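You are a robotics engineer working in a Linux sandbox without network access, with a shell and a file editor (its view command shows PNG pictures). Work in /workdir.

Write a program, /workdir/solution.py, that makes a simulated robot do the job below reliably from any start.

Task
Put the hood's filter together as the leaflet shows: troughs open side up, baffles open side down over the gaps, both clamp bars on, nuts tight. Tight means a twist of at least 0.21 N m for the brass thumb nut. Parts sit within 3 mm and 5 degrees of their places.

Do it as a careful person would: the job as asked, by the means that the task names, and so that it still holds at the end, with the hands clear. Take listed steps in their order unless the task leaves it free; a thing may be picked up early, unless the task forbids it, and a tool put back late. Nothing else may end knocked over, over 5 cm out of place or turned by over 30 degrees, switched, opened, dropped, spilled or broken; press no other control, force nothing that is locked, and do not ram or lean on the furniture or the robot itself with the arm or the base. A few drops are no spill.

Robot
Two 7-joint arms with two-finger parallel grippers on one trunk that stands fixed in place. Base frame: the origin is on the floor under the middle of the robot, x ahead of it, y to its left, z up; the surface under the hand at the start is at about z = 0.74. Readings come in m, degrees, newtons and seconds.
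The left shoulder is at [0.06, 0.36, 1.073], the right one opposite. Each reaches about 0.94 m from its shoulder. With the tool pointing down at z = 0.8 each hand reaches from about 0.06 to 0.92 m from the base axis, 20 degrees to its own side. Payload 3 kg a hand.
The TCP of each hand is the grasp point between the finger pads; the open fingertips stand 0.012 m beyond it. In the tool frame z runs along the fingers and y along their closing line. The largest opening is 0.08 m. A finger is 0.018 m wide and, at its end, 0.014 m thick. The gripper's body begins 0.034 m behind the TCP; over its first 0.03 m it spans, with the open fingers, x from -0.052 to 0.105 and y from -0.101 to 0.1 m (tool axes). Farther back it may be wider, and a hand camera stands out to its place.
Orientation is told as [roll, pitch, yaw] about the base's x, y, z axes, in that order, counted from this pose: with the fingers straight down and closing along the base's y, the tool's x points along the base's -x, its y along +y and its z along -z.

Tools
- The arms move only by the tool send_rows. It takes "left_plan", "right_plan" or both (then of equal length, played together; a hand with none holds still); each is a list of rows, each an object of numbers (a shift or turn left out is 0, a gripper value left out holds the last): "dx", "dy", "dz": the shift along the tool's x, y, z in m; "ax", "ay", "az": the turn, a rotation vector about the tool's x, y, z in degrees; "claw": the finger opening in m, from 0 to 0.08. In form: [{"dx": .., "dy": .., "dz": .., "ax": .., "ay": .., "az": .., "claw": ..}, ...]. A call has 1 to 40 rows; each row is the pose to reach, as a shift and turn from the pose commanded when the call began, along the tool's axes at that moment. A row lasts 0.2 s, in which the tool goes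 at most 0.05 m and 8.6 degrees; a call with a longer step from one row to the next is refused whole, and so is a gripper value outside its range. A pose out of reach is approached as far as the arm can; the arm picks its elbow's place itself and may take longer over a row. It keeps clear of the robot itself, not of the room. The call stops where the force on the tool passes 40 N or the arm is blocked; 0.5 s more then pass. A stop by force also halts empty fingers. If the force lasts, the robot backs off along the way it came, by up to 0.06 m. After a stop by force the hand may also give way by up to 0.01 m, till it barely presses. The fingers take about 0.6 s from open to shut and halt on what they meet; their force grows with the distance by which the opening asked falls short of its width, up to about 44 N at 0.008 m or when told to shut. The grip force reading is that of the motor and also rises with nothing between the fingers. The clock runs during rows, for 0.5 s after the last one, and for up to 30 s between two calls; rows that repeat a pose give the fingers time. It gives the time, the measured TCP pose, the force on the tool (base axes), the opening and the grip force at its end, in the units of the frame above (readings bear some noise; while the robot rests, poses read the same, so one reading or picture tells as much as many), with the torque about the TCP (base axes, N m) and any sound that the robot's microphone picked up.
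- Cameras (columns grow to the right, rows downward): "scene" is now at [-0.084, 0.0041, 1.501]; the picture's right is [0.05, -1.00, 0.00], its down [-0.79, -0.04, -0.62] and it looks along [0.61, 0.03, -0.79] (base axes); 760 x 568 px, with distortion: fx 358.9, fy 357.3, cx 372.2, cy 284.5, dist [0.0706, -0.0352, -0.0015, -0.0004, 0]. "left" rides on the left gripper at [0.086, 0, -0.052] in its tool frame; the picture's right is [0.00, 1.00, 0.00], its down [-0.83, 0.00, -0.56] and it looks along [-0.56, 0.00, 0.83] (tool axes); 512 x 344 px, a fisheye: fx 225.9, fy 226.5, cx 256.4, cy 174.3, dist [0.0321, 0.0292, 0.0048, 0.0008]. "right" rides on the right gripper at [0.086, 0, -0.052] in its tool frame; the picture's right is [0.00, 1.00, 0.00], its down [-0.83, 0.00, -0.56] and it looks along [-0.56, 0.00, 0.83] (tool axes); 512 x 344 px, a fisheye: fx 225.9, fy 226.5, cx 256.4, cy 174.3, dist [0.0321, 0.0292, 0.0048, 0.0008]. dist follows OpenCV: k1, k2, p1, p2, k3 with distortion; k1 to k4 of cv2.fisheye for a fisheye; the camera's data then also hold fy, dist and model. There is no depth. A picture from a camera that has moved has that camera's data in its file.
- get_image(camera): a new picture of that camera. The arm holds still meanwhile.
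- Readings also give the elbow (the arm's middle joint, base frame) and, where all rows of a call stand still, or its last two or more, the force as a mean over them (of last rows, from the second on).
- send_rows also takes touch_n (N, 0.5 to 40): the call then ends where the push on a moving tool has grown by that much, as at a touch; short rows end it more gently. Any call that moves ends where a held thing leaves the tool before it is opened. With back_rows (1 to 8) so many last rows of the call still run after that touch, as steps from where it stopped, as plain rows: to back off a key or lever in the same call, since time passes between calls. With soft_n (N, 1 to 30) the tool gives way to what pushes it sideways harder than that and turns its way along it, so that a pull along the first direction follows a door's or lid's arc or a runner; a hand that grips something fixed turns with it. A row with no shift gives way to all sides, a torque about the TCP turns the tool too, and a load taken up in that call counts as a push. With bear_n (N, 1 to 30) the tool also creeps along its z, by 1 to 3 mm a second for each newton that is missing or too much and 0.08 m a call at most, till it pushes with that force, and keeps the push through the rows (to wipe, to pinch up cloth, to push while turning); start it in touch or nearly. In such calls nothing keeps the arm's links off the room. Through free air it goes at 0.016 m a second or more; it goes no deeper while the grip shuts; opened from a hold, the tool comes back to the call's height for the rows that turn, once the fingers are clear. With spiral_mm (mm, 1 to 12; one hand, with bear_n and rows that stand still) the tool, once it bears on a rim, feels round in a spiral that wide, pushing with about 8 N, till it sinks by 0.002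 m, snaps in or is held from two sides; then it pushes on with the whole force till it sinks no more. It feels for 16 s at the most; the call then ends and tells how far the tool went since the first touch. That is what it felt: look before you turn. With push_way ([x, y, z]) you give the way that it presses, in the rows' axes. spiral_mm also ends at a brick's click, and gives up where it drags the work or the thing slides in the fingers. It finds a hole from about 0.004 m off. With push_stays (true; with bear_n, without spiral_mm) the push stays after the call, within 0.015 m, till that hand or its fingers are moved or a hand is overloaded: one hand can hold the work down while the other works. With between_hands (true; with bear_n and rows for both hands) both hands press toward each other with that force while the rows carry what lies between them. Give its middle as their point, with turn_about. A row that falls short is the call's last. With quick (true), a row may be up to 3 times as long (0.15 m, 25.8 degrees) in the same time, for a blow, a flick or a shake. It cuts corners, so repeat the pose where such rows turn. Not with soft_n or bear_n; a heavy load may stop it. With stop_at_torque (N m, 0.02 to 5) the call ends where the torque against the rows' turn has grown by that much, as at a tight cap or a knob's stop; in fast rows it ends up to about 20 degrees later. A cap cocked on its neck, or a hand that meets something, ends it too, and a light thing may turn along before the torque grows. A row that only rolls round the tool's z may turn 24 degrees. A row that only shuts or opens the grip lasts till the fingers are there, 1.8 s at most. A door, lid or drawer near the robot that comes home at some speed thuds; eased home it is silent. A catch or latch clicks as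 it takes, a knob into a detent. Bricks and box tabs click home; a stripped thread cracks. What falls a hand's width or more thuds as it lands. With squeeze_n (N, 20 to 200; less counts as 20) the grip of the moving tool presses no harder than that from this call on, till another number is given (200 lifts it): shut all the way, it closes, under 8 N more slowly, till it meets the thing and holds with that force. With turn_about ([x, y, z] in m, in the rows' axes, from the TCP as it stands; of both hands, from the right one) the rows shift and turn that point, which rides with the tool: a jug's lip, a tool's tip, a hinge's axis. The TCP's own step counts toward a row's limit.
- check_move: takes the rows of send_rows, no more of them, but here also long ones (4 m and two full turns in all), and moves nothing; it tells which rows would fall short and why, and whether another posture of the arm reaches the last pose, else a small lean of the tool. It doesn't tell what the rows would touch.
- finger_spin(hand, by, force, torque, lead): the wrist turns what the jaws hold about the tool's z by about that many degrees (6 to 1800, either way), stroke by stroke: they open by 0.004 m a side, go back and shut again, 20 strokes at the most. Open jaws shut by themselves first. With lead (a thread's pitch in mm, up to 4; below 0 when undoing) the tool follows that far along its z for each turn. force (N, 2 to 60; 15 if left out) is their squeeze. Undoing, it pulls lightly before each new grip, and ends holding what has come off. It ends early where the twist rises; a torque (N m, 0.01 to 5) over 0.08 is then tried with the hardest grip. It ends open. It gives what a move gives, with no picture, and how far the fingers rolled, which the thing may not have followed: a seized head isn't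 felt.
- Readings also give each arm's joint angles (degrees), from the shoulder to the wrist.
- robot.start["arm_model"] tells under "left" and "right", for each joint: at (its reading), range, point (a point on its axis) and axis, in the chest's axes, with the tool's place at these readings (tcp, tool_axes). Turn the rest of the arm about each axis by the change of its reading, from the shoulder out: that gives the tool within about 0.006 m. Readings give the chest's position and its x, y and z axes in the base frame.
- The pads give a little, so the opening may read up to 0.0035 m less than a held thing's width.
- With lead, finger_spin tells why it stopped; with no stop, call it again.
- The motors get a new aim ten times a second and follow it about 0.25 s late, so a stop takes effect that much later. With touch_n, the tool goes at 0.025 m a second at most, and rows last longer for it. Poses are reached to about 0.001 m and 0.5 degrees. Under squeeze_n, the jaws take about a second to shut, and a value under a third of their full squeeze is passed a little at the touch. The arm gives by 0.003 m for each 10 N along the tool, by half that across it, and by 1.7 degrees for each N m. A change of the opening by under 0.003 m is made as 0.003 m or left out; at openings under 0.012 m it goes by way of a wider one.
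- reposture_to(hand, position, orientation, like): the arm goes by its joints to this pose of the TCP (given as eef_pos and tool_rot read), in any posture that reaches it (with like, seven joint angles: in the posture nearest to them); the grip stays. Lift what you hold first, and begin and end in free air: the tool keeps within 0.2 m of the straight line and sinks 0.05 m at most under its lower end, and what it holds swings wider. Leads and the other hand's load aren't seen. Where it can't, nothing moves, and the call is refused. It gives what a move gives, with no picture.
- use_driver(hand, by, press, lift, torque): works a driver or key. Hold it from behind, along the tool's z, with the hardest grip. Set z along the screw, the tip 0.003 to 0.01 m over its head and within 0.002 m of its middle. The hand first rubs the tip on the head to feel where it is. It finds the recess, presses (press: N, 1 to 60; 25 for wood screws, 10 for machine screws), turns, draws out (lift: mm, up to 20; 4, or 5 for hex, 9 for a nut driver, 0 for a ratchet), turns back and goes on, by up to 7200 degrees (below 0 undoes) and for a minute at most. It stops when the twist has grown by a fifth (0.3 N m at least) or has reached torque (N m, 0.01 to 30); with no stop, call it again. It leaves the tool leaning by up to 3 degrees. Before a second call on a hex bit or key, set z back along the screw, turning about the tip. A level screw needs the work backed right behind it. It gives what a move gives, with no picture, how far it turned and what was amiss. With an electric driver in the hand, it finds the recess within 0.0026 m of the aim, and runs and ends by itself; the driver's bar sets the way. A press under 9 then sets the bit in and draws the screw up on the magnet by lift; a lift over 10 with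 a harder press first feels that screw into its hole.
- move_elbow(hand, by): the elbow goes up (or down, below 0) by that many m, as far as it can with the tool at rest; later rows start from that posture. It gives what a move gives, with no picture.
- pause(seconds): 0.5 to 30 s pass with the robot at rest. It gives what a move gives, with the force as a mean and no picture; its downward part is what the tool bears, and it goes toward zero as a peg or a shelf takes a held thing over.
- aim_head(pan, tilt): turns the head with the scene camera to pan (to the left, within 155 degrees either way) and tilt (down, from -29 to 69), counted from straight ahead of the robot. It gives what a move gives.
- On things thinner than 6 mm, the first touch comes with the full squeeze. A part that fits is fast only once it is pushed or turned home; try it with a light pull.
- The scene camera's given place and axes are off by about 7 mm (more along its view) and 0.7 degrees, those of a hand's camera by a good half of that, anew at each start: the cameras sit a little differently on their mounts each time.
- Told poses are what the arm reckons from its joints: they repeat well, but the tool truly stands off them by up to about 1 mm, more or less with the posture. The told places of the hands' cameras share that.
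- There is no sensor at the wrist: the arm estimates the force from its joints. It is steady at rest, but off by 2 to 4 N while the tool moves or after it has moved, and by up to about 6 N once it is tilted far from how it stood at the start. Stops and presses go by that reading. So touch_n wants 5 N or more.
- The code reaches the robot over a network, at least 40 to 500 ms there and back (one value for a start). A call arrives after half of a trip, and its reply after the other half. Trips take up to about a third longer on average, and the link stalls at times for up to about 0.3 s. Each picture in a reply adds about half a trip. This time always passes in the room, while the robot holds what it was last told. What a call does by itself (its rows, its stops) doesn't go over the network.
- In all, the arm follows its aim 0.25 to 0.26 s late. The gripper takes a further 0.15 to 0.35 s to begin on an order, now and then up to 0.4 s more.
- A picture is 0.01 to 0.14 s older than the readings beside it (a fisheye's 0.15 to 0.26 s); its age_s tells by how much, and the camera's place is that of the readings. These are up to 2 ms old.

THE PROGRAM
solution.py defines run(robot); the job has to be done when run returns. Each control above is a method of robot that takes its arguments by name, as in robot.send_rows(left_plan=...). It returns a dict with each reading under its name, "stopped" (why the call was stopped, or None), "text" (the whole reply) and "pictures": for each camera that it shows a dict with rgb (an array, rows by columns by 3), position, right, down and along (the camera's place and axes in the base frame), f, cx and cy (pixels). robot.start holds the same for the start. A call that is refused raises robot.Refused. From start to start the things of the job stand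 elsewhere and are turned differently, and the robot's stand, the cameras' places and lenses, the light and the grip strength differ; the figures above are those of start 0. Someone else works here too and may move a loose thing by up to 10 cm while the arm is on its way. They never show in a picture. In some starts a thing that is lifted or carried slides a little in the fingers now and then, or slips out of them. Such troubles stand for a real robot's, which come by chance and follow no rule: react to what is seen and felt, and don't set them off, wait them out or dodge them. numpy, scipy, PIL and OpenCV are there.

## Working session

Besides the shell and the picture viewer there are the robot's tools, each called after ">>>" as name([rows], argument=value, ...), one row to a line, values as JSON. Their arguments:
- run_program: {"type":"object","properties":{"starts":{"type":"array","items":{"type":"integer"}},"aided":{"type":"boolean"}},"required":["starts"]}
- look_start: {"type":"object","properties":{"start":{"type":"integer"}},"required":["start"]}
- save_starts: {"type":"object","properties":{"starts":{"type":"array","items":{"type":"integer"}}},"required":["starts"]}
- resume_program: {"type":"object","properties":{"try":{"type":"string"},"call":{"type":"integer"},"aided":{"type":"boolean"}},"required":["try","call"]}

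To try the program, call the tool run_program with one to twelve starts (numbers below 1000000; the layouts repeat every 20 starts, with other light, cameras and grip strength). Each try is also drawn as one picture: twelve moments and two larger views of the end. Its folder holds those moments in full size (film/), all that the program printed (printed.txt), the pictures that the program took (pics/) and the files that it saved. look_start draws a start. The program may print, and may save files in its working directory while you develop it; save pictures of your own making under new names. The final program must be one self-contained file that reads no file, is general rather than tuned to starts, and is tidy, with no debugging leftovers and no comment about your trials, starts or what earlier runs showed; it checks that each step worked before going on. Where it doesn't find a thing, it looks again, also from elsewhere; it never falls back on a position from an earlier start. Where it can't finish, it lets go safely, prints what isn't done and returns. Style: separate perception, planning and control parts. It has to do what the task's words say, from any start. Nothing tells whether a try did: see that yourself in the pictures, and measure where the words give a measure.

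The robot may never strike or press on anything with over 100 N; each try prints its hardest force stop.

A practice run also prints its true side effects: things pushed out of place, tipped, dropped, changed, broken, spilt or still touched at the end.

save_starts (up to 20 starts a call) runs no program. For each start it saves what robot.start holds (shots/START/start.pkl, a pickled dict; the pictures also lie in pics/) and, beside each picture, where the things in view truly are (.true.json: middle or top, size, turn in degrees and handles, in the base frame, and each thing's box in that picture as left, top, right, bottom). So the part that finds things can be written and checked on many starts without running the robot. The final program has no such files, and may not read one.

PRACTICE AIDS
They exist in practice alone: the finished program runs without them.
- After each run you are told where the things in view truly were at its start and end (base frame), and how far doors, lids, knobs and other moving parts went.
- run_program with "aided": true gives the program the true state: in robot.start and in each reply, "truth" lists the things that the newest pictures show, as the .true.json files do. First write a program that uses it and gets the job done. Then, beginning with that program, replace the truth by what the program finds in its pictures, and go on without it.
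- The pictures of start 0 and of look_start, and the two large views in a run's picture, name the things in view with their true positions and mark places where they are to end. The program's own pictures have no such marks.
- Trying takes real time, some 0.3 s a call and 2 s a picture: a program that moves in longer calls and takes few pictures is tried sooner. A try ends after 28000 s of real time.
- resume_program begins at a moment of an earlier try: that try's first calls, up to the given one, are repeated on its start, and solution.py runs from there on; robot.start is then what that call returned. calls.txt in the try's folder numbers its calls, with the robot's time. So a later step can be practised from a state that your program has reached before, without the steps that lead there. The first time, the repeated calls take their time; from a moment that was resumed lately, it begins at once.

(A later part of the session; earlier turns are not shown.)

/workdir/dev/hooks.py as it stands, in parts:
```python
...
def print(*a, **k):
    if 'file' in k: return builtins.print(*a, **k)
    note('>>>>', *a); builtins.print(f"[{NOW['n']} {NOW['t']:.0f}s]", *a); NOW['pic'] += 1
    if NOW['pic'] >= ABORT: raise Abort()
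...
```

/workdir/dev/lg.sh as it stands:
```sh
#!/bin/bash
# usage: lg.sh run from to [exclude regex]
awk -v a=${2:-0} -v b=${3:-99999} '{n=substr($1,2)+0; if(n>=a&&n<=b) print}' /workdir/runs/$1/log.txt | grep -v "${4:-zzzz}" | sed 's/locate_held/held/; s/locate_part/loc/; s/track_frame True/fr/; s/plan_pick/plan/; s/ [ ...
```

>>> run_program(starts=[0,3,4,7,9,10,13,14,16,17,18,19], aided=true)

```text
start 0: the simulator could not run this start; take another

start 3: the program ran to its end; ended at 1286 s after 662 calls; force stops 0; side effects: none; picture: runs/017_start3/film.png
truly, at the start (base frame, m): filter frame middle [0.649, 0.088, 0.761], turned -87.0 degrees; short steel trough middle [0.685, 0.38, 0.759], turned -2.0 degrees; short steel trough middle [0.608, 0.375, 0.759], turned 0.0 degrees; short steel trough middle [0.531, 0.37, 0.759], turned 2.0 degrees; long steel baffle middle [0.69, -0.256, 0.76], turned -170.0 degrees; long steel baffle middle [0.605, -0.219, 0.76], turned -1.0 degrees; long steel baffle middle [0.528, -0.214, 0.76], turned -2.0 degrees; long steel baffle middle [0.44, -0.294, 0.76], turned 1.0 degrees; blue clamp bar middle [0.427, 0.081, 0.764], turned -93.0 degrees; blue clamp bar middle [0.483, 0.078, 0.764], turned -93.0 degrees; brass thumb nut middle [0.392, 0.374, 0.753], turned 82.0 degrees; brass thumb nut middle [0.398, 0.28, 0.753], turned 118.0 degrees; baffle board middle [0.567, -0.214, 0.746], turned -91.0 degrees; trough board middle [0.57, 0.38, 0.746], turned -90.0 degrees; clamp bar board middle [0.455, 0.08, 0.75], turned -93.0 degrees; teal t-shirt middle [0.696, -0.548, 0.762], its own corners (two of the hem, then the upper outer ends) [[0.719, -0.598, 0.743], [0.69, -0.544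, 0.742], [0.757, -0.515, 0.741], [0.58, -0.592, 0.741]], the middle of its top edge [0.66, -0.502, 0.742], 22% lying open
truly, at the end (base frame, m): filter frame middle [0.643, 0.098, 0.761], turned -90.0 degrees; short steel trough middle [0.644, 0.159, 0.751], turned 90.0 degrees; short steel trough middle [0.644, 0.099, 0.751], turned 90.0 degrees; short steel trough middle [0.644, 0.038, 0.751], turned 90.0 degrees; long steel baffle middle [0.644, 0.008, 0.758], turned 90.0 degrees; long steel baffle middle [0.644, 0.188, 0.758], turned -90.0 degrees; long steel baffle middle [0.644, 0.128, 0.758], turned -90.0 degrees; long steel baffle middle [0.644, 0.069, 0.758], turned -90.0 degrees; blue clamp bar middle [0.55, 0.098, 0.77], turned -90.0 degrees; blue clamp bar middle [0.737, 0.098, 0.77], turned -90.0 degrees; brass thumb nut middle [0.737, 0.098, 0.781], turned 22.0 degrees; brass thumb nut middle [0.55, 0.098, 0.781], turned 129.0 degrees; trough board middle [0.57, 0.38, 0.746], turned -90.0 degrees; teal t-shirt middle [0.696, -0.548, 0.762], its own corners (two of the hem, then the upper outer ends) [[0.719, -0.598, 0.743], [0.69, -0.544, 0.742], [0.757, -0.515, 0.741], [0.58, -0.592, 0.741]], the middle of its top edge [0.66, -0.502, 0.742], 22% lying open; baffle board middle [0.567, -0.214, 0.746], turned -91.0 degrees
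[335 517s] Trying again: the nut slipped out of the fingers.
[382 586s] Trying again: the nut slipped out of the fingers.
[662 1286s] The filter is assembled.

start 4: the program ran to its end; ended at 1515 s after 705 calls; force stops 0; side effects: none; picture: runs/017_start4/film.png
truly, at the start (base frame, m): filter frame middle [0.64, -0.02, 0.761], turned -90.0 degrees; short steel trough middle [0.681, 0.271, 0.759], turned -8.0 degrees; short steel trough middle [0.601, 0.298, 0.759], turned -1.0 degrees; short steel trough middle [0.467, 0.388, 0.759], turned 81.0 degrees; long steel baffle middle [0.766, -0.36, 0.748], turned 175.0 degrees; long steel baffle middle [0.601, -0.324, 0.76], turned 4.0 degrees; long steel baffle middle [0.524, -0.325, 0.76], turned 3.0 degrees; long steel baffle middle [0.433, -0.394, 0.76], turned 173.0 degrees; blue clamp bar middle [0.428, -0.02, 0.764], turned -90.0 degrees; blue clamp bar middle [0.484, -0.02, 0.764], turned -90.0 degrees; brass thumb nut middle [0.442, 0.22, 0.759], turned 33.0 degrees; brass thumb nut middle [0.533, 0.241, 0.759], turned -16.0 degrees; trough board middle [0.567, 0.282, 0.746], turned -96.0 degrees; baffle board middle [0.562, -0.323, 0.746], turned -86.0 degrees; clamp bar board middle [0.456, -0.02, 0.75], turned -90.0 degrees
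truly, at the end (base frame, m): filter frame middle [0.617, -0.013, 0.761], turned -94.0 degrees; short steel trough middle [0.617, -0.013, 0.751], turned 86.0 degrees; short steel trough middle [0.613, -0.073, 0.751], turned 86.0 degrees; short steel trough middle [0.621, 0.048, 0.751], turned 86.0 degrees; long steel baffle middle [0.611, -0.103, 0.758], turned -94.0 degrees; long steel baffle middle [0.62, 0.017, 0.758], turned -94.0 degrees; long steel baffle middle [0.624, 0.077, 0.758], turned -94.0 degrees; long steel baffle middle [0.615, -0.043, 0.758], turned 86.0 degrees; blue clamp bar middle [0.711, -0.019, 0.77], turned -94.0 degrees; blue clamp bar middle [0.524, -0.007, 0.77], turned -94.0 degrees; brass thumb nut middle [0.524, -0.007, 0.781], turned 32.0 degrees; brass thumb nut middle [0.71, -0.019, 0.781], turned -17.0 degrees; teal t-shirt middle [0.696, -0.648, 0.762], its own corners (two of the hem, then the upper outer ends) [[0.719, -0.698, 0.743], [0.69, -0.644, 0.742], [0.757, -0.615, 0.741], [0.581, -0.692, 0.741]], the middle of its top edge [0.66, -0.602, 0.742], 22% lying open; baffle board middle [0.562, -0.323, 0.746], turned -86.0 degrees; trough board middle [0.567, 0.282, 0.746], turned -96.0 degrees
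[19 39s] Trying again: the frame is not where it was seen.
[62 127s] Trying again: forced free.
[113 219s] Trying again: the trough slipped out of the fingers.
[192 358s] Trying again: forced free.
[275 503s] Trying again: the baffle slipped out of the fingers.
[356 643s] Trying again: forced free.
[705 1515s] The filter is assembled.

start 7: the program ran to its end; ended at 1726 s after 848 calls; force stops 0; side effects: none; picture: runs/017_start7/film.png
truly, at the start (base frame, m): filter frame middle [0.5, 0.026, 0.761], turned -88.0 degrees; short steel trough middle [0.511, 0.276, 0.759], turned -7.0 degrees; short steel trough middle [0.449, 0.338, 0.759], turned -2.0 degrees; short steel trough middle [0.323, 0.294, 0.759], turned -107.0 degrees; long steel baffle middle [0.56, -0.247, 0.76], turned 18.0 degrees; long steel baffle middle [0.458, -0.274, 0.76], turned 0.0 degrees; long steel baffle middle [0.377, -0.37, 0.76], turned -178.0 degrees; long steel baffle middle [0.304, -0.274, 0.76], turned -2.0 degrees; blue clamp bar middle [0.286, 0.022, 0.764], turned -88.0 degrees; blue clamp bar middle [0.342, 0.024, 0.764], turned -88.0 degrees; brass thumb nut middle [0.393, 0.462, 0.759], turned -37.0 degrees; brass thumb nut middle [0.251, 0.375, 0.759], turned 121.0 degrees; filter leaflet middle [0.762, 0.07, 0.873], turned -91.0 degrees; baffle board middle [0.42, -0.27, 0.746], turned -90.0 degrees; trough board middle [0.411, 0.345, 0.746], turned -92.0 degrees; teal t-shirt middle [0.545, -0.598, 0.762], its own corners (two of the hem, then the upper outer ends) [[0.568, -0.649, 0.743], [0.539, -0.594, 0.742], [0.607, -0.566, 0.741], [0.43, -0.642, 0.741]], the middle of its top edge [0.51, -0.553, 0.742], 22% lying open
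truly, at the end (base frame, m): filter frame middle [0.499, 0.029, 0.761], turned -89.0 degrees; short steel trough middle [0.499, 0.029, 0.751], turned 91.0 degrees; short steel trough middle [0.5, -0.032, 0.751], turned 91.0 degrees; short steel trough middle [0.498, 0.089, 0.751], turned 91.0 degrees; long steel baffle middle [0.498, 0.059, 0.758], turned -89.0 degrees; long steel baffle middle [0.497, 0.119, 0.758], turned -89.0 degrees; long steel baffle middle [0.498, -0.001, 0.758], turned 91.0 degrees; long steel baffle middle [0.501, -0.062, 0.758], turned 91.0 degrees; blue clamp bar middle [0.592, 0.031, 0.77], turned -89.0 degrees; blue clamp bar middle [0.405, 0.027, 0.771], turned -89.0 degrees; brass thumb nut middle [0.592, 0.031, 0.781], turned 132.0 degrees; brass thumb nut middle [0.251, 0.375, 0.759], turned 121.0 degrees; clamp bar board middle [0.314, 0.023, 0.75], turned -88.0 degrees; baffle board middle [0.42, -0.27, 0.746], turned -90.0 degrees; trough board middle [0.411, 0.344, 0.746], turned -92.0 degrees; filter leaflet middle [0.762, 0.07, 0.873], turned -91.0 degrees
[228 369s] Trying again: the baffle slipped out of the fingers.
[409 636s] Trying again: the nut slipped out of the fingers.
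[431 670s] Trying again: the nut slipped out of the fingers.
[602 1087s] Trying again: the hand does not get over the nut.
[619 1116s] Trying again: the hand does not get over the nut.
[636 1144s] Trying again: the hand does not get over the nut.
[666 1222s] Trying again: no nut is in sight and in reach.
[692 1298s] Trying again: no nut is in sight and in reach.
[718 1370s] Trying again: no nut is in sight and in reach.
[744 1441s] Trying again: no nut is in sight and in reach.
[770 1513s] Trying again: no nut is in sight and in reach.
[796 1583s] Trying again: no nut is in sight and in reach.
[822 1654s] Trying again: no nut is in sight and in reach.
[848 1726s] Trying again: no nut is in sight and in reach.

start 9: the program ran to its end; ended at 1451 s after 730 calls; force stops 0; side effects: none; picture: runs/017_start9/film.png
truly, at the start (base frame, m): filter frame middle [0.544, 0.079, 0.761], turned -86.0 degrees; short steel trough middle [0.6, 0.478, 0.759], turned -155.0 degrees; short steel trough middle [0.501, 0.389, 0.759], turned -2.0 degrees; short steel trough middle [0.424, 0.386, 0.759], turned 0.0 degrees; long steel baffle middle [0.578, -0.221, 0.76], turned -2.0 degrees; long steel baffle middle [0.501, -0.222, 0.76], turned -3.0 degrees; long steel baffle middle [0.424, -0.214, 0.76], turned -4.0 degrees; long steel baffle middle [0.347, -0.215, 0.76], turned -5.0 degrees; blue clamp bar middle [0.328, 0.08, 0.764], turned -90.0 degrees; blue clamp bar middle [0.384, 0.08, 0.764], turned -90.0 degrees; brass thumb nut middle [0.302, 0.277, 0.759], turned 123.0 degrees; brass thumb nut middle [0.359, 0.438, 0.759], turned -18.0 degrees; baffle board middle [0.463, -0.216, 0.746], turned -93.0 degrees; trough board middle [0.463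, 0.395, 0.746], turned -92.0 degrees; clamp bar board middle [0.356, 0.08, 0.75], turned -90.0 degrees; filter leaflet middle [0.827, 0.057, 0.873], turned -106.0 degrees
truly, at the end (base frame, m): filter frame middle [0.542, 0.087, 0.761], turned -86.0 degrees; short steel trough middle [0.539, 0.148, 0.751], turned -86.0 degrees; short steel trough middle [0.547, 0.027, 0.751], turned 94.0 degrees; short steel trough middle [0.543, 0.087, 0.751], turned 94.0 degrees; long steel baffle middle [0.545, 0.057, 0.758], turned -86.0 degrees; long steel baffle middle [0.537, 0.177, 0.758], turned -86.0 degrees; long steel baffle middle [0.541, 0.117, 0.758], turned -86.0 degrees; long steel baffle middle [0.548, -0.003, 0.758], turned -86.0 degrees; blue clamp bar middle [0.45, 0.081, 0.77], turned -86.0 degrees; blue clamp bar middle [0.636, 0.093, 0.77], turned -86.0 degrees; brass thumb nut middle [0.449, 0.081, 0.781], turned 97.0 degrees; brass thumb nut middle [0.636, 0.093, 0.781], turned -43.0 degrees; teal t-shirt middle [0.596, -0.548, 0.762], its own corners (two of the hem, then the upper outer ends) [[0.619, -0.598, 0.743], [0.59, -0.544, 0.742], [0.657, -0.515, 0.741], [0.48, -0.592, 0.741]], the middle of its top edge [0.56, -0.502, 0.742], 22% lying open; trough board middle [0.463, 0.395, 0.746], turned -92.0 degrees; baffle board middle [0.463, -0.216, 0.746], turned -93.0 degrees
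[44 80s] Trying again: forced free.
[163 261s] Trying again: forced free.
[322 526s] Trying again: forced free.
[539 1015s] Trying again: the hand does not get over the nut.
[554 1042s] Trying again: the hand does not get over the nut.
[730 1450s] The filter is assembled.

start 10: the program ran to its end; ended at 1434 s after 693 calls; force stops 0; side effects: none; picture: runs/017_start10/film.png
truly, at the start (base frame, m): filter frame middle [0.508, 0.038, 0.761], turned -88.0 degrees; short steel trough middle [0.535, 0.33, 0.759], turned -2.0 degrees; short steel trough middle [0.47, 0.4, 0.759], turned -5.0 degrees; short steel trough middle [0.361, 0.329, 0.759], turned -153.0 degrees; long steel baffle middle [0.539, -0.238, 0.76], turned 12.0 degrees; long steel baffle middle [0.443, -0.306, 0.76], turned -169.0 degrees; long steel baffle middle [0.371, -0.285, 0.76], turned 4.0 degrees; long steel baffle middle [0.29, -0.276, 0.76], turned 174.0 degrees; blue clamp bar middle [0.275, 0.035, 0.764], turned -88.0 degrees; blue clamp bar middle [0.331, 0.037, 0.764], turned -88.0 degrees; brass thumb nut middle [0.267, 0.228, 0.759], turned 141.0 degrees; brass thumb nut middle [0.247, 0.383, 0.752], turned -37.0 degrees; trough board middle [0.42, 0.33, 0.746], turned -90.0 degrees; filter leaflet middle [0.76, 0.093, 0.873], turned -97.0 degrees; baffle board middle [0.41, -0.282, 0.746], turned -85.0 degrees
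truly, at the end (base frame, m): filter frame middle [0.484, 0.04, 0.761], turned -90.0 degrees; short steel trough middle [0.485, -0.02, 0.751], turned 90.0 degrees; short steel trough middle [0.484, 0.04, 0.751], turned 90.0 degrees; short steel trough middle [0.484, 0.1, 0.751], turned -90.0 degrees; long steel baffle middle [0.484, 0.13, 0.758], turned -90.0 degrees; long steel baffle middle [0.483, 0.07, 0.758], turned 90.0 degrees; long steel baffle middle [0.484, 0.011, 0.758], turned 90.0 degrees; long steel baffle middle [0.485, -0.05, 0.758], turned -90.0 degrees; blue clamp bar middle [0.577, 0.041, 0.77], turned -90.0 degrees; blue clamp bar middle [0.391, 0.04, 0.77], turned -90.0 degrees; brass thumb nut middle [0.577, 0.041, 0.781], turned 127.0 degrees; brass thumb nut middle [0.39, 0.04, 0.781], turned -52.0 degrees; teal t-shirt middle [0.546, -0.598, 0.762], its own corners (two of the hem, then the upper outer ends) [[0.569, -0.648, 0.743], [0.54, -0.594, 0.742], [0.607, -0.565, 0.741], [0.431, -0.642, 0.741]], the middle of its top edge [0.51, -0.552, 0.742], 22% lying open; trough board middle [0.42, 0.33, 0.746], turned -90.0 degrees; baffle board middle [0.41, -0.282, 0.746], turned -85.0 degrees
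[292 472s] Trying again: the bar slipped out of the fingers.
[693 1434s] The filter is assembled.

start 13: the simulator could not run this start; take another

start 14: the program ran to its end; ended at 1685 s after 786 calls; force stops 0; side effects: none; picture: runs/017_start14/film.png
truly, at the start (base frame, m): filter frame middle [0.514, 0.105, 0.761], turned -90.0 degrees; short steel trough middle [0.535, 0.38, 0.759], turned -2.0 degrees; short steel trough middle [0.47, 0.348, 0.759], turned -1.0 degrees; short steel trough middle [0.393, 0.476, 0.759], turned -178.0 degrees; long steel baffle middle [0.533, -0.248, 0.76], turned -175.0 degrees; long steel baffle middle [0.458, -0.224, 0.76], turned 0.0 degrees; long steel baffle middle [0.382, -0.302, 0.76], turned -11.0 degrees; long steel baffle middle [0.304, -0.224, 0.76], turned -2.0 degrees; blue clamp bar middle [0.278, 0.08, 0.764], turned -90.0 degrees; blue clamp bar middle [0.334, 0.08, 0.764], turned -90.0 degrees; brass thumb nut middle [0.275, 0.455, 0.759], turned 44.0 degrees; brass thumb nut middle [0.245, 0.327, 0.753], turned 94.0 degrees; trough board middle [0.42, 0.38, 0.746], turned -90.0 degrees; clamp bar board middle [0.306, 0.08, 0.75], turned -90.0 degrees; baffle board middle [0.42, -0.22, 0.746], turned -90.0 degrees; filter leaflet middle [0.773, 0.157, 0.873], turned -98.0 degrees
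truly, at the end (base frame, m): filter frame middle [0.506, 0.109, 0.761], turned -91.0 degrees; short steel trough middle [0.508, 0.169, 0.751], turned 89.0 degrees; short steel trough middle [0.506, 0.048, 0.751], turned 89.0 degrees; short steel trough middle [0.507, 0.108, 0.751], turned -91.0 degrees; long steel baffle middle [0.509, 0.199, 0.758], turned 89.0 degrees; long steel baffle middle [0.506, 0.079, 0.758], turned -91.0 degrees; long steel baffle middle [0.507, 0.139, 0.758], turned -91.0 degrees; long steel baffle middle [0.505, 0.019, 0.758], turned 89.0 degrees; blue clamp bar middle [0.6, 0.107, 0.77], turned 89.0 degrees; blue clamp bar middle [0.414, 0.111, 0.77], turned -91.0 degrees; brass thumb nut middle [0.413, 0.111, 0.781], turned 51.0 degrees; brass thumb nut middle [0.6, 0.107, 0.781], turned 90.0 degrees; teal t-shirt middle [0.546, -0.548, 0.762], its own corners (two of the hem, then the upper outer ends) [[0.569, -0.598, 0.743], [0.54, -0.544, 0.742], [0.607, -0.515, 0.741], [0.43, -0.592, 0.741]], the middle of its top edge [0.51, -0.502, 0.742], 22% lying open; trough board middle [0.42, 0.38, 0.746], turned -90.0 degrees; baffle board middle [0.42, -0.22, 0.746], turned -90.0 degrees
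[549 1035s] Trying again: no nut is in sight and in reach.
[575 1111s] Trying again: no nut is in sight and in reach.
[601 1188s] Trying again: no nut is in sight and in reach.
[627 1269s] Trying again: no nut is in sight and in reach.
[786 1685s] The filter is assembled.

start 16: the program ran to its end; ended at 782 s after 458 calls; force stops 0; side effects: bf bar0 is still touched; picture: runs/017_start16/film.png
truly, at the start (base frame, m): filter frame middle [0.651, 0.034, 0.761], turned -86.0 degrees; short steel trough middle [0.685, 0.33, 0.759], turned -2.0 degrees; short steel trough middle [0.608, 0.325, 0.759], turned 0.0 degrees; short steel trough middle [0.483, 0.255, 0.759], turned 68.0 degrees; long steel baffle middle [0.767, -0.283, 0.757], turned -61.0 degrees; long steel baffle middle [0.608, -0.274, 0.76], turned 0.0 degrees; long steel baffle middle [0.531, -0.27, 0.76], turned -1.0 degrees; long steel baffle middle [0.454, -0.274, 0.76], turned -2.0 degrees; blue clamp bar middle [0.428, 0.024, 0.764], turned -93.0 degrees; blue clamp bar middle [0.484, 0.021, 0.764], turned -93.0 degrees; brass thumb nut middle [0.521, 0.345, 0.759], turned -163.0 degrees; brass thumb nut middle [0.448, 0.401, 0.759], turned 124.0 degrees; baffle board middle [0.57, -0.27, 0.746], turned -90.0 degrees; trough board middle [0.57, 0.33, 0.746], turned -90.0 degrees; clamp bar board middle [0.456, 0.023, 0.75], turned -93.0 degrees
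truly, at the end (base frame, m): filter frame middle [0.629, 0.033, 0.761], turned -87.0 degrees; short steel trough middle [0.626, 0.093, 0.751], turned 93.0 degrees; short steel trough middle [0.63, 0.033, 0.751], turned 93.0 degrees; short steel trough middle [0.633, -0.027, 0.751], turned 93.0 degrees; long steel baffle middle [0.635, -0.057, 0.758], turned -87.0 degrees; long steel baffle middle [0.624, 0.123, 0.758], turned -87.0 degrees; long steel baffle middle [0.628, 0.064, 0.758], turned -87.0 degrees; long steel baffle middle [0.631, 0.004, 0.758], turned -87.0 degrees; blue clamp bar middle [0.536, 0.028, 0.77], turned -87.0 degrees; blue clamp bar middle [0.499, 0.022, 0.764], turned -91.0 degrees; brass thumb nut middle [0.521, 0.345, 0.759], turned -163.0 degrees; brass thumb nut middle [0.448, 0.401, 0.759], turned 124.0 degrees; clamp bar board middle [0.456, 0.023, 0.75], turned -93.0 degrees; trough board middle [0.57, 0.33, 0.746], turned -90.0 degrees; teal t-shirt middle [0.695, -0.598, 0.762], its own corners (two of the hem, then the upper outer ends) [[0.718, -0.649, 0.743], [0.689, -0.594, 0.742], [0.757, -0.566, 0.741], [0.58, -0.642, 0.741]], the middle of its top edge [0.66, -0.553, 0.742], 22% lying open; baffle board middle [0.57, -0.27, 0.746], turned -90.0 degrees
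[43 81s] Trying again: forced free.
[50 95s] Trying again: what looked like a trough is a baffle.
[56 108s] Trying again: what looked like a trough is a baffle.
[62 121s] Trying again: what looked like a trough is a baffle.
[68 134s] Trying again: what looked like a trough is a baffle.
[74 149s] Trying again: what looked like a trough is a baffle.
[185 325s] Trying again: forced free.
[329 546s] Trying again: forced free.
[388 630s] Trying again: the fingers do not get down beside the bar.
[402 658s] Trying again: the fingers do not get down beside the bar.
[416 691s] Trying again: the fingers do not get down beside the bar.
[430 722s] Trying again: the fingers do not get down beside the bar.
[444 753s] Trying again: the fingers do not get down beside the bar.
[458 782s] Trying again: the fingers do not get down beside the bar.

start 17: the program ran to its end; ended at 1440 s after 706 calls; force stops 0; side effects: none; picture: runs/017_start17/film.png
truly, at the start (base frame, m): filter frame middle [0.492, 0.079, 0.761], turned -93.0 degrees; short steel trough middle [0.553, 0.361, 0.759], turned 155.0 degrees; short steel trough middle [0.455, 0.387, 0.759], turned -3.0 degrees; short steel trough middle [0.382, 0.448, 0.759], turned 170.0 degrees; long steel baffle middle [0.626, -0.237, 0.756], turned 41.0 degrees; long steel baffle middle [0.458, -0.224, 0.76], turned 0.0 degrees; long steel baffle middle [0.381, -0.22, 0.76], turned -1.0 degrees; long steel baffle middle [0.27, -0.201, 0.754], turned -1.0 degrees; blue clamp bar middle [0.278, 0.08, 0.764], turned -90.0 degrees; blue clamp bar middle [0.334, 0.08, 0.764], turned -90.0 degrees; brass thumb nut middle [0.254, 0.282, 0.759], turned 104.0 degrees; brass thumb nut middle [0.39,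 0.258, 0.753], turned 173.0 degrees; trough board middle [0.417, 0.393, 0.746], turned -93.0 degrees; filter leaflet middle [0.736, 0.1, 0.873], turned -88.0 degrees; baffle board middle [0.42, -0.22, 0.746], turned -90.0 degrees
truly, at the end (base frame, m): filter frame middle [0.476, 0.079, 0.761], turned -91.0 degrees; short steel trough middle [0.477, 0.139, 0.751], turned -90.0 degrees; short steel trough middle [0.476, 0.019, 0.751], turned 89.0 degrees; short steel trough middle [0.476, 0.079, 0.751], turned -91.0 degrees; long steel baffle middle [0.476, -0.011, 0.758], turned -91.0 degrees; long steel baffle middle [0.477, 0.169, 0.758], turned -90.0 degrees; long steel baffle middle [0.477, 0.109, 0.758], turned -91.0 degrees; long steel baffle middle [0.476, 0.05, 0.758], turned 89.0 degrees; blue clamp bar middle [0.569, 0.078, 0.77], turned 90.0 degrees; blue clamp bar middle [0.383, 0.08, 0.77], turned -91.0 degrees; brass thumb nut middle [0.382, 0.08, 0.781], turned 92.0 degrees; brass thumb nut middle [0.569, 0.078, 0.781], turned 145.0 degrees; teal t-shirt middle [0.546, -0.548, 0.762], its own corners (two of the hem, then the upper outer ends) [[0.569, -0.598, 0.743], [0.54, -0.544, 0.742], [0.607, -0.515, 0.741], [0.43, -0.592, 0.741]], the middle of its top edge [0.51, -0.502, 0.742], 22% lying open; trough board middle [0.417, 0.393, 0.746], turned -93.0 degrees; baffle board middle [0.42, -0.22, 0.746], turned -90.0 degrees
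[68 118s] Trying again: what looked like a trough is a baffle.
[706 1440s] The filter is assembled.

start 18: the program ran to its end; ended at 1427 s after 628 calls; force stops 0; side effects: none; picture: runs/017_start18/film.png
truly, at the start (base frame, m): filter frame middle [0.54, -0.02, 0.761], turned -90.0 degrees; short steel trough middle [0.585, 0.28, 0.759], turned -2.0 degrees; short steel trough middle [0.508, 0.275, 0.759], turned 0.0 degrees; short steel trough middle [0.431, 0.27, 0.759], turned 2.0 degrees; long steel baffle middle [0.667, -0.329, 0.757], turned -85.0 degrees; long steel baffle middle [0.508, -0.324, 0.76], turned 0.0 degrees; long steel baffle middle [0.431, -0.32, 0.76], turned -1.0 degrees; long steel baffle middle [0.354, -0.324, 0.76], turned -2.0 degrees; blue clamp bar middle [0.325, -0.029, 0.764], turned -91.0 degrees; blue clamp bar middle [0.381, -0.03, 0.764], turned -91.0 degrees; brass thumb nut middle [0.356, 0.363, 0.759], turned -124.0 degrees; brass thumb nut middle [0.451, 0.153, 0.759], turned 152.0 degrees; baffle board middle [0.47, -0.32, 0.746], turned -90.0 degrees; trough board middle [0.47, 0.28, 0.746], turned -90.0 degrees; filter leaflet middle [0.787, -0.033, 0.873], turned -89.0 degrees; clamp bar board middle [0.353, -0.029, 0.75], turned -91.0 degrees
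truly, at the end (base frame, m): filter frame middle [0.526, -0.014, 0.761], turned -91.0 degrees; short steel trough middle [0.526, -0.014, 0.751], turned 89.0 degrees; short steel trough middle [0.526, -0.074, 0.751], turned 89.0 degrees; short steel trough middle [0.527, 0.046, 0.751], turned 89.0 degrees; long steel baffle middle [0.525, -0.104, 0.758], turned -91.0 degrees; long steel baffle middle [0.528, 0.076, 0.758], turned -91.0 degrees; long steel baffle middle [0.526, 0.016, 0.758], turned -91.0 degrees; long steel baffle middle [0.526, -0.043, 0.758], turned 89.0 degrees; blue clamp bar middle [0.433, -0.013, 0.77], turned -91.0 degrees; blue clamp bar middle [0.62, -0.015, 0.77], turned -91.0 degrees; brass thumb nut middle [0.432, -0.013, 0.781], turned -123.0 degrees; brass thumb nut middle [0.619, -0.015, 0.781], turned 130.0 degrees; teal t-shirt middle [0.595, -0.648, 0.762], its own corners (two of the hem, then the upper outer ends) [[0.618, -0.699, 0.743], [0.589, -0.644, 0.742], [0.657, -0.616, 0.741], [0.48, -0.692, 0.741]], the middle of its top edge [0.56, -0.603, 0.742], 22% lying open; baffle board middle [0.47, -0.32, 0.746], turned -90.0 degrees; trough board middle [0.47, 0.28, 0.746], turned -90.0 degrees
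[628 1427s] The filter is assembled.

start 19: the program ran to its end; ended at 1447 s after 683 calls; force stops 0; side effects: none; picture: runs/017_start19/film.png
truly, at the start (base frame, m): filter frame middle [0.542, -0.017, 0.761], turned -87.0 degrees; short steel trough middle [0.585, 0.28, 0.759], turned -2.0 degrees; short steel trough middle [0.508, 0.275, 0.759], turned 0.0 degrees; short steel trough middle [0.431, 0.27, 0.759], turned 2.0 degrees; long steel baffle middle [0.659, -0.335, 0.757], turned -134.0 degrees; long steel baffle middle [0.508, -0.324, 0.76], turned 0.0 degrees; long steel baffle middle [0.43, -0.359, 0.76], turned 11.0 degrees; long steel baffle middle [0.323, -0.3, 0.76], turned -176.0 degrees; blue clamp bar middle [0.327, -0.013, 0.764], turned -93.0 degrees; blue clamp bar middle [0.383, -0.016, 0.764], turned -93.0 degrees; brass thumb nut middle [0.349, 0.366, 0.759], turned -133.0 degrees; brass thumb nut middle [0.363, 0.253, 0.759], turned 33.0 degrees; baffle board middle [0.47, -0.32, 0.746], turned -90.0 degrees; trough board middle [0.47, 0.28, 0.746], turned -90.0 degrees; clamp bar board middle [0.355, -0.015, 0.75], turned -93.0 degrees; filter leaflet middle [0.8, 0.03, 0.873], turned -100.0 degrees
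truly, at the end (base frame, m): filter frame middle [0.533, -0.01, 0.761], turned -89.0 degrees; short steel trough middle [0.533, 0.051, 0.751], turned 91.0 degrees; short steel trough middle [0.535, -0.07, 0.751], turned 91.0 degrees; short steel trough middle [0.534, -0.01, 0.751], turned 91.0 degrees; long steel baffle middle [0.536, -0.099, 0.758], turned -89.0 degrees; long steel baffle middle [0.532, 0.08, 0.758], turned -89.0 degrees; long steel baffle middle [0.533, 0.02, 0.758], turned -89.0 degrees; long steel baffle middle [0.535, -0.039, 0.758], turned -89.0 degrees; blue clamp bar middle [0.627, -0.008, 0.77], turned 92.0 degrees; blue clamp bar middle [0.441, -0.012, 0.77], turned -89.0 degrees; brass thumb nut middle [0.44, -0.012, 0.781], turned -145.0 degrees; brass thumb nut middle [0.627, -0.007, 0.781], turned -9.0 degrees; teal t-shirt middle [0.596, -0.648, 0.762], its own corners (two of the hem, then the upper outer ends) [[0.619, -0.698, 0.743], [0.59, -0.644, 0.742], [0.657, -0.615, 0.741], [0.481, -0.692, 0.741]], the middle of its top edge [0.56, -0.602, 0.742], 22% lying open; baffle board middle [0.47, -0.32, 0.746], turned -90.0 degrees; trough board middle [0.47, 0.28, 0.746], turned -90.0 degrees
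[34 72s] Trying again: what looked like a trough is a baffle.
[40 89s] Trying again: what looked like a trough is a baffle.
[683 1447s] The filter is assembled.
```

```bash
cd /workdir; ls runs | grep 017; ls runs/017_start0 runs/017_start13 2>&1 | head -20; for s in 10 3; do echo "== $s"; grep -h 'layout\|TQ\|finger_spin\|NOT TIGHT' runs/017_start$s/log.txt | sed 's/ [0-9]*s\]/]/; s/the twist at the wrist rose to the torque asked for/TORQUE/' | cut -c1-120; done
```

```text
017_start0
017_start10
017_start13
017_start14
017_start16
017_start17
017_start18
017_start19
017_start3
017_start4
017_start7
017_start9
runs/017_start0:
log.txt
pics
printed.txt
rec.pkl
solution.py
states.txt

runs/017_start13:
log.txt
pics
printed.txt
rec.pkl
solution.py
states.txt
== 10
[0] layout 10 0.3
[448]    finger_spin fingers rolled: 360.0 / strokes: 3
[460]    finger_spin fingers rolled: 1080.0 / strokes: 7
[472]    finger_spin fingers rolled: 780.0 / strokes: 6 / stopped: TORQUE
[490] TQ begin far nut yaw 2.0 T 0.0 G 0.0  frame [-88.0] nut [128.0] rel 216.0
[491] TQ free yaw 1.5 T 0.06 G 0.1  
[492] TQ free yaw 1.0 T 0.04 G 0.0  
[493] TQ free yaw 0.5 T -0.02 G 0.0  
[495] TQ gripped yaw 0.0 T 0.01 G 19.9  frame [-88.0] nut [128.0] rel 216.0
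[496] TQ step yaw 0.0 T 0.08 G 20.2  
[498] TQ step yaw -0.4 T 0.06 G 20.3  frame [-88.0] nut [128.0] rel 216.0
[499] TQ step yaw -0.8 T 0.13 G 19.4  
[501] TQ step yaw -1.2 T 0.18 G 20.5  frame [-88.0] nut [128.0] rel 216.0
[502] TQ step yaw -1.8 T 0.13 G 20.0  
[504] TQ step yaw -1.9 T 0.01 G 19.7  frame [-88.0] nut [128.0] rel 216.0
[505] TQ step yaw -2.4 T 0.13 G 20.1  
[507] TQ step yaw -2.8 T 0.15 G 20.2  frame [-88.0] nut [128.0] rel 216.0
[508] TQ step yaw -3.2 T 0.14 G 20.0  
[510] TQ step yaw -3.7 T 0.14 G 20.4  frame [-88.0] nut [128.0] rel 216.0
[511] TQ rest yaw -3.9 T -0.06 G 19.9  
[512] TQ rest yaw -3.9 T 0.09 G 20.4  
[514] TQ 5deg yaw -8.7 T 0.06 G 19.6  frame [-88.0] nut [128.0] rel 216.0
[516] TQ 5deg yaw -13.8 T 0.03 G 20.0  frame [-88.0] nut [128.0] rel 216.0
[518] TQ open yaw -13.9 T -0.02 G 0.0  frame [-88.0] nut [128.0] rel 216.0
[531] TQ ladder 0.15 from 0.6 yaw -0.6 T 0.02 G 19.4 STOP frame [-88.0] nut [128.0] rel 216.0
[536] TQ ladder 0.2 from -1.5 yaw -11.5 T 0.0 G 20.2  frame [-88.0] nut [128.0] rel 216.0
[603]    finger_spin fingers rolled: 360.0 / strokes: 3
[615]    finger_spin fingers rolled: 1080.0 / strokes: 7
[627]    finger_spin fingers rolled: 845.0 / strokes: 8 / stopped: TORQUE
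[645] TQ begin near nut yaw -0.2 T 0.09 G 0.1  frame [-90.0] nut [-52.0] rel 38.0
[649] TQ ladder 0.15 from -1.3 yaw -11.0 T 0.0 G 20.6  frame [-90.0] nut [-52.0] rel 38.0
[660] TQ free yaw -0.5 T 0.18 G 0.1  
[661] TQ free yaw -1.0 T 0.16 G 0.0  
[662] TQ free yaw -1.5 T 0.2 G 0.1  
[664] TQ gripped yaw -1.5 T 0.26 G 20.1  frame [-90.0] nut [-52.0] rel 38.0
[665] TQ step yaw -1.9 T 0.22 G 20.5  
[667] TQ step yaw -2.3 T 0.26 G 20.0  frame [-90.0] nut [-52.0] rel 38.0
[668] TQ step yaw -2.8 T 0.19 G 20.1  
[670] TQ step yaw -3.0 T 0.13 G 20.6  frame [-90.0] nut [-52.0] rel 38.0
[671] TQ step yaw -3.4 T 0.15 G 19.8  
[673] TQ step yaw -3.9 T 0.21 G 19.9  frame [-90.0] nut [-52.0] rel 38.0
[674] TQ step yaw -4.4 T 0.18 G 20.1  
[676] TQ step yaw -4.6 T 0.17 G 19.7  frame [-90.0] nut [-52.0] rel 38.0
[677] TQ step yaw -5.1 T 0.13 G 19.5  
[679] TQ step yaw -5.6 T 0.08 G 20.2  frame [-90.0] nut [-52.0] rel 38.0
[680] TQ rest yaw -5.7 T 0.11 G 20.1  
[681] TQ rest yaw -5.7 T 0.02 G 19.8  
[683] TQ 5deg yaw -10.4 T 0.1 G 20.4  frame [-90.0] nut [-52.0] rel 38.0
[685] TQ 5deg yaw -15.2 T 0.26 G 20.2  frame [-90.0] nut [-52.0] rel 38.0
[687] TQ open yaw -15.4 T 0.11 G 0.1  frame [-90.0] nut [-52.0] rel 38.0
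== 3
[0] layout 3 0.25
[419]    finger_spin fingers rolled: 360.0 / strokes: 3
[431]    finger_spin fingers rolled: 1080.0 / strokes: 7
[443]    finger_spin fingers rolled: 732.0 / strokes: 6 / stopped: TORQUE
[460] TQ begin far nut yaw 3.2 T 0.24 G 0.1  frame [-87.0] nut [34.0] rel 121.0
[461] TQ free yaw 2.7 T 0.19 G 0.0  
[462] TQ free yaw 2.2 T 0.18 G 0.1  
[463] TQ free yaw 1.7 T 0.17 G 0.1  
[465] TQ gripped yaw 1.6 T 0.08 G 25.8  frame [-87.0] nut [34.0] rel 121.0
[466] TQ step yaw 1.4 T 0.16 G 26.1  
[468] TQ step yaw 0.8 T 0.07 G 26.5  frame [-87.0] nut [34.0] rel 121.0
[469] TQ step yaw 0.7 T 0.12 G 26.2  
[471] TQ step yaw 0.3 T 0.17 G 26.0  frame [-87.0] nut [34.0] rel 121.0
[472] TQ step yaw -0.1 T 0.28 G 26.1  
[474] TQ step yaw -0.3 T 0.12 G 26.3  frame [-87.0] nut [34.0] rel 121.0
[475] TQ step yaw -0.8 T 0.29 G 25.8  
[477] TQ step yaw -1.2 T 0.27 G 25.7  frame [-87.0] nut [34.0] rel 121.0
[478] TQ step yaw -1.5 T 0.32 G 26.4  
[480] TQ step yaw -1.8 T 0.33 G 26.2  frame [-87.0] nut [34.0] rel 121.0
[481] TQ rest yaw -2.0 T 0.17 G 25.3  
[482] TQ rest yaw -2.0 T 0.22 G 25.6  
[484] TQ 5deg yaw -6.8 T 0.42 G 26.0  frame [-87.0] nut [30.0] rel 117.0
[486] TQ 5deg yaw -11.7 T 0.47 G 25.7  frame [-87.0] nut [25.0] rel 112.0
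[488] TQ open yaw -12.5 T 0.1 G 0.1  frame [-87.0] nut [25.0] rel 112.0
[501] TQ ladder 0.15 from 2.6 yaw 1.9 T -0.11 G 26.0 STOP frame [-87.0] nut [25.0] rel 112.0
[506] TQ ladder 0.2 from 1.1 yaw -8.8 T 0.22 G 25.9  frame [-87.0] nut [25.0] rel 112.0
[576]    finger_spin fingers rolled: 360.0 / strokes: 3
[588]    finger_spin fingers rolled: 1080.0 / strokes: 7
[600]    finger_spin fingers rolled: 754.0 / strokes: 6 / stopped: TORQUE
[618] TQ begin near nut yaw 0.3 T 0.27 G 0.1  frame [-90.0] nut [130.0] rel 220.0
[622] TQ ladder 0.15 from -0.7 yaw -10.6 T -0.02 G 26.4  frame [-90.0] nut [129.0] rel 219.0
[633] TQ free yaw -0.2 T -0.06 G 0.2  
[634] TQ free yaw -0.7 T -0.04 G 0.1  
[635] TQ free yaw -1.2 T -0.02 G 0.1  
[637] TQ gripped yaw -1.2 T -0.01 G 26.1  frame [-90.0] nut [129.0] rel 219.0
[638] TQ step yaw -1.6 T 0.05 G 25.7  
[640] TQ step yaw -2.0 T 0.08 G 26.3  frame [-90.0] nut [129.0] rel 219.0
[641] TQ step yaw -2.4 T 0.1 G 25.9  
[643] TQ step yaw -3.0 T 0.1 G 26.2  frame [-90.0] nut [129.0] rel 219.0
[644] TQ step yaw -3.2 T -0.02 G 26.0  
[646] TQ step yaw -3.5 T -0.01 G 25.9  frame [-90.0] nut [129.0] rel 219.0
[647] TQ step yaw -4.0 T 0.0 G 25.8  
[649] TQ step yaw -4.5 T 0.11 G 25.8  frame [-90.0] nut [129.0] rel 219.0
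[650] TQ step yaw -4.8 T -0.12 G 25.9  
[652] TQ step yaw -5.2 T 0.09 G 26.1  frame [-90.0] nut [129.0] rel 219.0
[653] TQ rest yaw -5.4 T -0.09 G 25.8  
[654] TQ rest yaw -5.4 T -0.15 G 26.0  
[656] TQ 5deg yaw -10.5 T -0.02 G 25.8  frame [-90.0] nut [130.0] rel 220.0
[658] TQ 5deg yaw -15.0 T 0.2 G 26.4  frame [-90.0] nut [129.0] rel 219.0
[660] TQ open yaw -15.2 T -0.03 G 0.1  frame [-90.0] nut [129.0] rel 219.0
```

```bash
cd /workdir; cat > dev/tq.py <<'P'
import re,sys
for d in sys.argv[1:]:
    out=''; last=None
    for l in open(f'runs/{d}/log.txt'):
        if '] layout' in l: out+=f'== {d} {l.split("]")[1]}'
        if 'finger_spin' in l: out+=' spin'+re.search(r'rolled: (\d+)',l)[1]+'/'+re.search(r'strokes: (\d+)',l)[1]+('!' if 'stopped' in l else '')
        if 'NOT TIGHT' in l: out+=' NOTTIGHT'
        m=re.search(r'TQ (\w+) (.*)yaw (\S+) T (\S+) G (\S+) (STOP)?',l)
        if m:
            rel=re.search(r'rel (\S+)',l); tag=m[1]
            if tag=='begin': r0=float(rel[1]); out+=f'\n  {m[2]}'
            if tag!=last and tag!='begin': out+=f' |{tag}'
            last=tag
            if tag=='gripped': out+=f' G{float(m[5]):.0f}'
            if tag=='ladder': out+=f' {m[2].split()[0]}:{float(m[2].split()[2])-float(m[3]):.1f}°'+('S' if m[6] else '')
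            else: out+=f' {float(m[4])*100:.0f}'
            if rel and float(rel[1])!=r0: out+=f'[{float(rel[1])-r0:+.0f}]'; r0=float(rel[1])
    print(out)
P
python dev/tq.py 017_start{0,3,4,7,9,10,13,14,17,18,19}; for s in 0 13; do tail -4 runs/017_start$s/log.txt | cut -c1-200; cat runs/017_start$s/printed.txt | tail -5; stat -c %y runs/017_start$s/log.txt; done
```

```text
== 017_start0  layout 0 0.35
 spin360/3
== 017_start3  layout 3 0.25
 spin360/3 spin1080/7 spin732/6!
  far nut  24 |free 19 18 17 |gripped G26 8 |step 16 7 12 17 28 12 29 27 32 33 |rest 17 22 |5deg 42[-4] 47[-5] |open 10 |ladder 0.15:0.7°S 0.2:9.9° spin360/3 spin1080/7 spin754/6!
  near nut  27 |ladder 0.15:9.9°[-1] |free -6 -4 -2 |gripped G26 -1 |step 5 8 10 10 -2 -1 0 11 -12 9 |rest -9 -15 |5deg -2[+1] 20[-1] |open -3
== 017_start4  layout 4 0.3
 spin360/3 spin1080/7 spin722/6!
  far nut  11 |free 6 3 8 |gripped G38 19 |step 17 14 10 11 -5 1 -7 6 9 -6[+1] |rest -19 -20 |5deg 36 28[-3] |open 2 |ladder 0.15:9.7° spin360/3 spin1080/7 spin726/6!
  near nut  9 |ladder 0.15:-0.1°S 0.2:0.2°S 0.25:0.2°S 0.3:0.4°S 0.35:0.4°S[-1] 0.42:9.8°[-2] |free 7 11 14 |gripped G37 23 |step 52 51 47 45[-1] 49 53 52 33[-1] 66 33 |rest 42 46 |5deg 34[-1] 32[-1] |open 8
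== 017_start7  layout 7 0.3
 spin360/3 spin1080/7 spin726/6!
  far nut  11 |free 13 7 10 |gripped G44 -2 |step 9 12 2 3 4 10[+1] 17 1 28 25[-1] |rest 21 -2 |5deg 62[-3] 43[-4] |open -2 |ladder 0.15:1.5°S 0.2:9.3°[-1]
== 017_start9  layout 9 0.25
 spin360/3 spin1080/7 spin716/6!
  far nut  11 |free 14 8 12 |gripped G31 16 |step 36 34[-1] 42 33[-1] 42 47[-1] 46 35 25 41[-1] |rest 28 25 |5deg 50[-5] 56[-4] |open 28 |ladder 0.15:9.6°[-1] spin360/3 spin1080/7 spin764/6!
  near nut  9 |ladder 0.15:9.0°S 0.2:0.5°S 0.25:0.2°S 0.3:0.3°S[-1] 0.35:9.8°[-4] |free -4 -2 -4 |gripped G31 5 |step 10 -11 2 2 1 5 0 6 -7 10 |rest -14 -10 |5deg -9 26 |open 1
== 017_start10  layout 10 0.3
 spin360/3 spin1080/7 spin780/6!
  far nut  0 |free 6 4 -2 |gripped G20 1 |step 8 6 13 18 13 1 13 15 14 14 |rest -6 9 |5deg 6 3 |open -2 |ladder 0.15:1.2°S 0.2:10.0° spin360/3 spin1080/7 spin845/8!
  near nut  9 |ladder 0.15:9.7° |free 18 16 20 |gripped G20 26 |step 22 26 19 13 15 21 18 17 13 8 |rest 11 2 |5deg 10 26 |open 11
== 017_start13  layout 13 0.35

== 017_start14  layout 14 0.25
 spin360/3 spin1080/7 spin738/6!
  far nut  -10 |free -6 -6 -6 |gripped G33 -19 |step 7 -9 9 9 2 1 -2 2 4 7 |rest -9 -10 |5deg -7 10 |open -1 |ladder 0.15:0.6°S 0.2:9.9° spin360/3 spin1080/7 spin757/6!
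  near nut  -2 |ladder 0.15:10.0°[-1] |free -11 -9 -8 |gripped G33 -1 |step 5 5 0 9 8 1 13 11 9 3 |rest -13 -17 |5deg 0 -4 |open 4
== 017_start17  layout 17 0.3
 spin360/3 spin1080/7 spin780/6!
  far nut  9 |free 13 10 9 |gripped G29 14 |step 22 40 43 42 43 40[-1] 35 23 37 24[-1] |rest 28 11 |5deg 23 26 |open 9 |ladder 0.15:0.0°S[-1] 0.2:0.0°S 0.25:0.2°S 0.3:9.6°[-2] spin360/3 spin1080/7 spin774/6!
  near nut  -1 |ladder 0.15:0.3°S 0.2:9.9° |free 2 -2 -4 |gripped G29 -14[+1] |step -12 0 9 0 0 -17 -7 -10 -12 -2 |rest -25 -10 |5deg -6[+1] 16 |open -5
== 017_start18  layout 18 0.25
 spin360/3 spin1080/7 spin742/6!
  far nut  7 |free 1 0 3 |gripped G30 3 |step -1 4 4 4 2 1[+1] 3 5 14 9[+1] |rest 1 7 |5deg 19[-3] 24[-4] |open -5[-1] |ladder 0.15:9.9°[+1] spin360/3 spin1080/7 spin767/6!
  near nut  1 |ladder 0.15:9.3°S 0.2:0.1°S 0.25:0.1°S[-1] 0.3:9.7°[-4] |free -4 -2 0 |gripped G31 -8 |step 15 11 7 4 15 11 11 5 -8 11 |rest 3 6 |5deg -6 21 |open -9
== 017_start19  layout 19 0.35
 spin360/3 spin1080/7 spin754/7!
  far nut  28 |free 18 22 33 |gripped G40 31[+1] |step 38 39[-1] 59 50[-1] 42 47 45 58[-1] 68 63[-1] |rest 47 35 |5deg 43[-4] 43 |open 6 |ladder 0.15:0.7°S[-1] 0.2:0.0°S 0.25:0.0°S 0.3:6.6°S[-6] 0.35:9.5°[-4] spin360/3 spin1080/7 spin767/6!
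  near nut  11 |ladder 0.15:-0.1°S 0.2:0.0°S 0.25:0.0°S 0.3:4.6°S[-2] 0.35:1.2°S 0.42:0.7°S 0.5:9.6°[-1] |free 18 6 18 |gripped G40 31 |step 75 62[-1] 74 57 73 68[-1] 58 54[-1] 70 55 |rest 58 36 |5deg 38[-1] 42[-1] |open -10
[391 668s] find_nut_on far nut True (-1.1,-0.5,0.3,0.0,1.7,0.0) drop 0.0 sup 0.59|0.58|0.59/77 err -0.3,0.2,0.5 /36.4 T0,787
[394 693s]    finger_spin fingers rolled: 360.0 / strokes: 3
[395 695s] grip 0.038 -> 0.0384 at (635.6,37.2,793.7|0.2,0.0,-173.5)
[400 704s] track_frame True n1 (543.6,27.2,739.9|-0.2,-0.1,6.4) sup 0.71|0.71|0.67/277 err 0.6,1.2,-0.1 /-0.6 T0,761
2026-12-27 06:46:06.866688845 +0000
[439 717s] grip 0.0 -> 0.027 at (464.2,267.0,767.7|-0.1,0.2,-30.0)
[441 718s] locate_held nut (-1.1,-0.0,8.6|0.0,-0.2,0.0) err 1.1,-0.6,0.1 /-22.0 T1,759 sup 0.66|0.66|0.65/79,0.66|0.66|0.65/79
[445 726s] track_frame True n1 (496.0,39.2,740.2|-0.0,-0.3,-7.6) sup 0.76|0.76|0.73/315 err -0.0,0.2,0.2 /-0.6 T0,761
[445 726s] locate_held nut (-1.3,-0.1,8.8|0.0,0.2,0.0) err 0.6,-0.7,0.0 /-21.8 T1,848 sup 0.66|0.66|0.60/79,0.67|0.67|0.60/79
[45 82s] Trying again: the trough slipped out of the fingers.
[239 391s] Trying again: the baffle slipped out of the fingers.
[251 410s] Trying again: the hand does not get over the baffle.
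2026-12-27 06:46:07.702688808 +0000
```

```bash
cd /workdir; grep -h -i 'sound\|heard' runs/017_*/log.txt | cut -c1-160 | head -20; W=200 dev/lg.sh 017_start7 575 668 '\] fr \|TQ\|grip '
```

```text
[577] fr n2 (498.3,27.8,739.4|-.0,-.3,1.3) sup .72|.75|.71/281 err -.7,-1.2,-.6 /.3 T0,761
[577] find_nut_on far nut True (-.2,-.0,-5.9,-1.7,.4,.0) drop 6.0 sup .61|.60|.63/77 err -.1,-1.2,-.1 /-40.7 T0,781
[582]    send_rows stopped in row 5 (left hand): the torque grew by the amount asked; the commanded pose is now the measured one
[590] ==== near nut
[593] take_overview (498.3,27.8,739.4|-.0,-.3,1.3) leaf (166.8,48.3,-.1|.0,.3,-2.2) draw -3
[593] survey nut0.90(.25,.36)
[593] plan left nut (250.6,358.2,767.4|.0,34.0,-30.0) cost 23/43 lean 34.0 to (470.0,322.4,769.0|.0,34.0,-30.0)
[602] >>>> Trying again: the hand does not get over the nut.
[602] ==== near nut
[609] take_overview (498.3,27.8,739.4|-.0,-.3,1.3) leaf (166.8,48.3,-.1|.0,.3,-2.2) draw -3
[609] survey nut0.82(.25,.36)
[609] plan left nut (250.6,358.2,767.4|.0,34.0,-30.0) cost 23/46 lean 34.0 to (470.0,322.4,769.0|.0,34.0,-30.0)
[619] >>>> Trying again: the hand does not get over the nut.
[619] ==== near nut
[626] take_overview (498.3,27.8,739.4|-.0,-.3,1.3) leaf (166.8,48.3,-.1|.0,.3,-2.2) draw -3
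[626] survey nut0.87(.25,.36)
[626] plan left nut (250.6,358.2,767.4|.0,34.0,-30.0) cost 23/44 lean 34.0 to (470.0,322.4,769.0|.0,34.0,-30.0)
[636] >>>> Trying again: the hand does not get over the nut.
[636] ==== near nut
[643] take_overview (498.3,27.8,739.4|-.0,-.3,1.3) leaf (166.8,48.3,-.1|.0,.3,-2.2) draw -3
[666] plan NONE
[666] >>>> Trying again: no nut is in sight and in reach.
[666] ==== near nut
```

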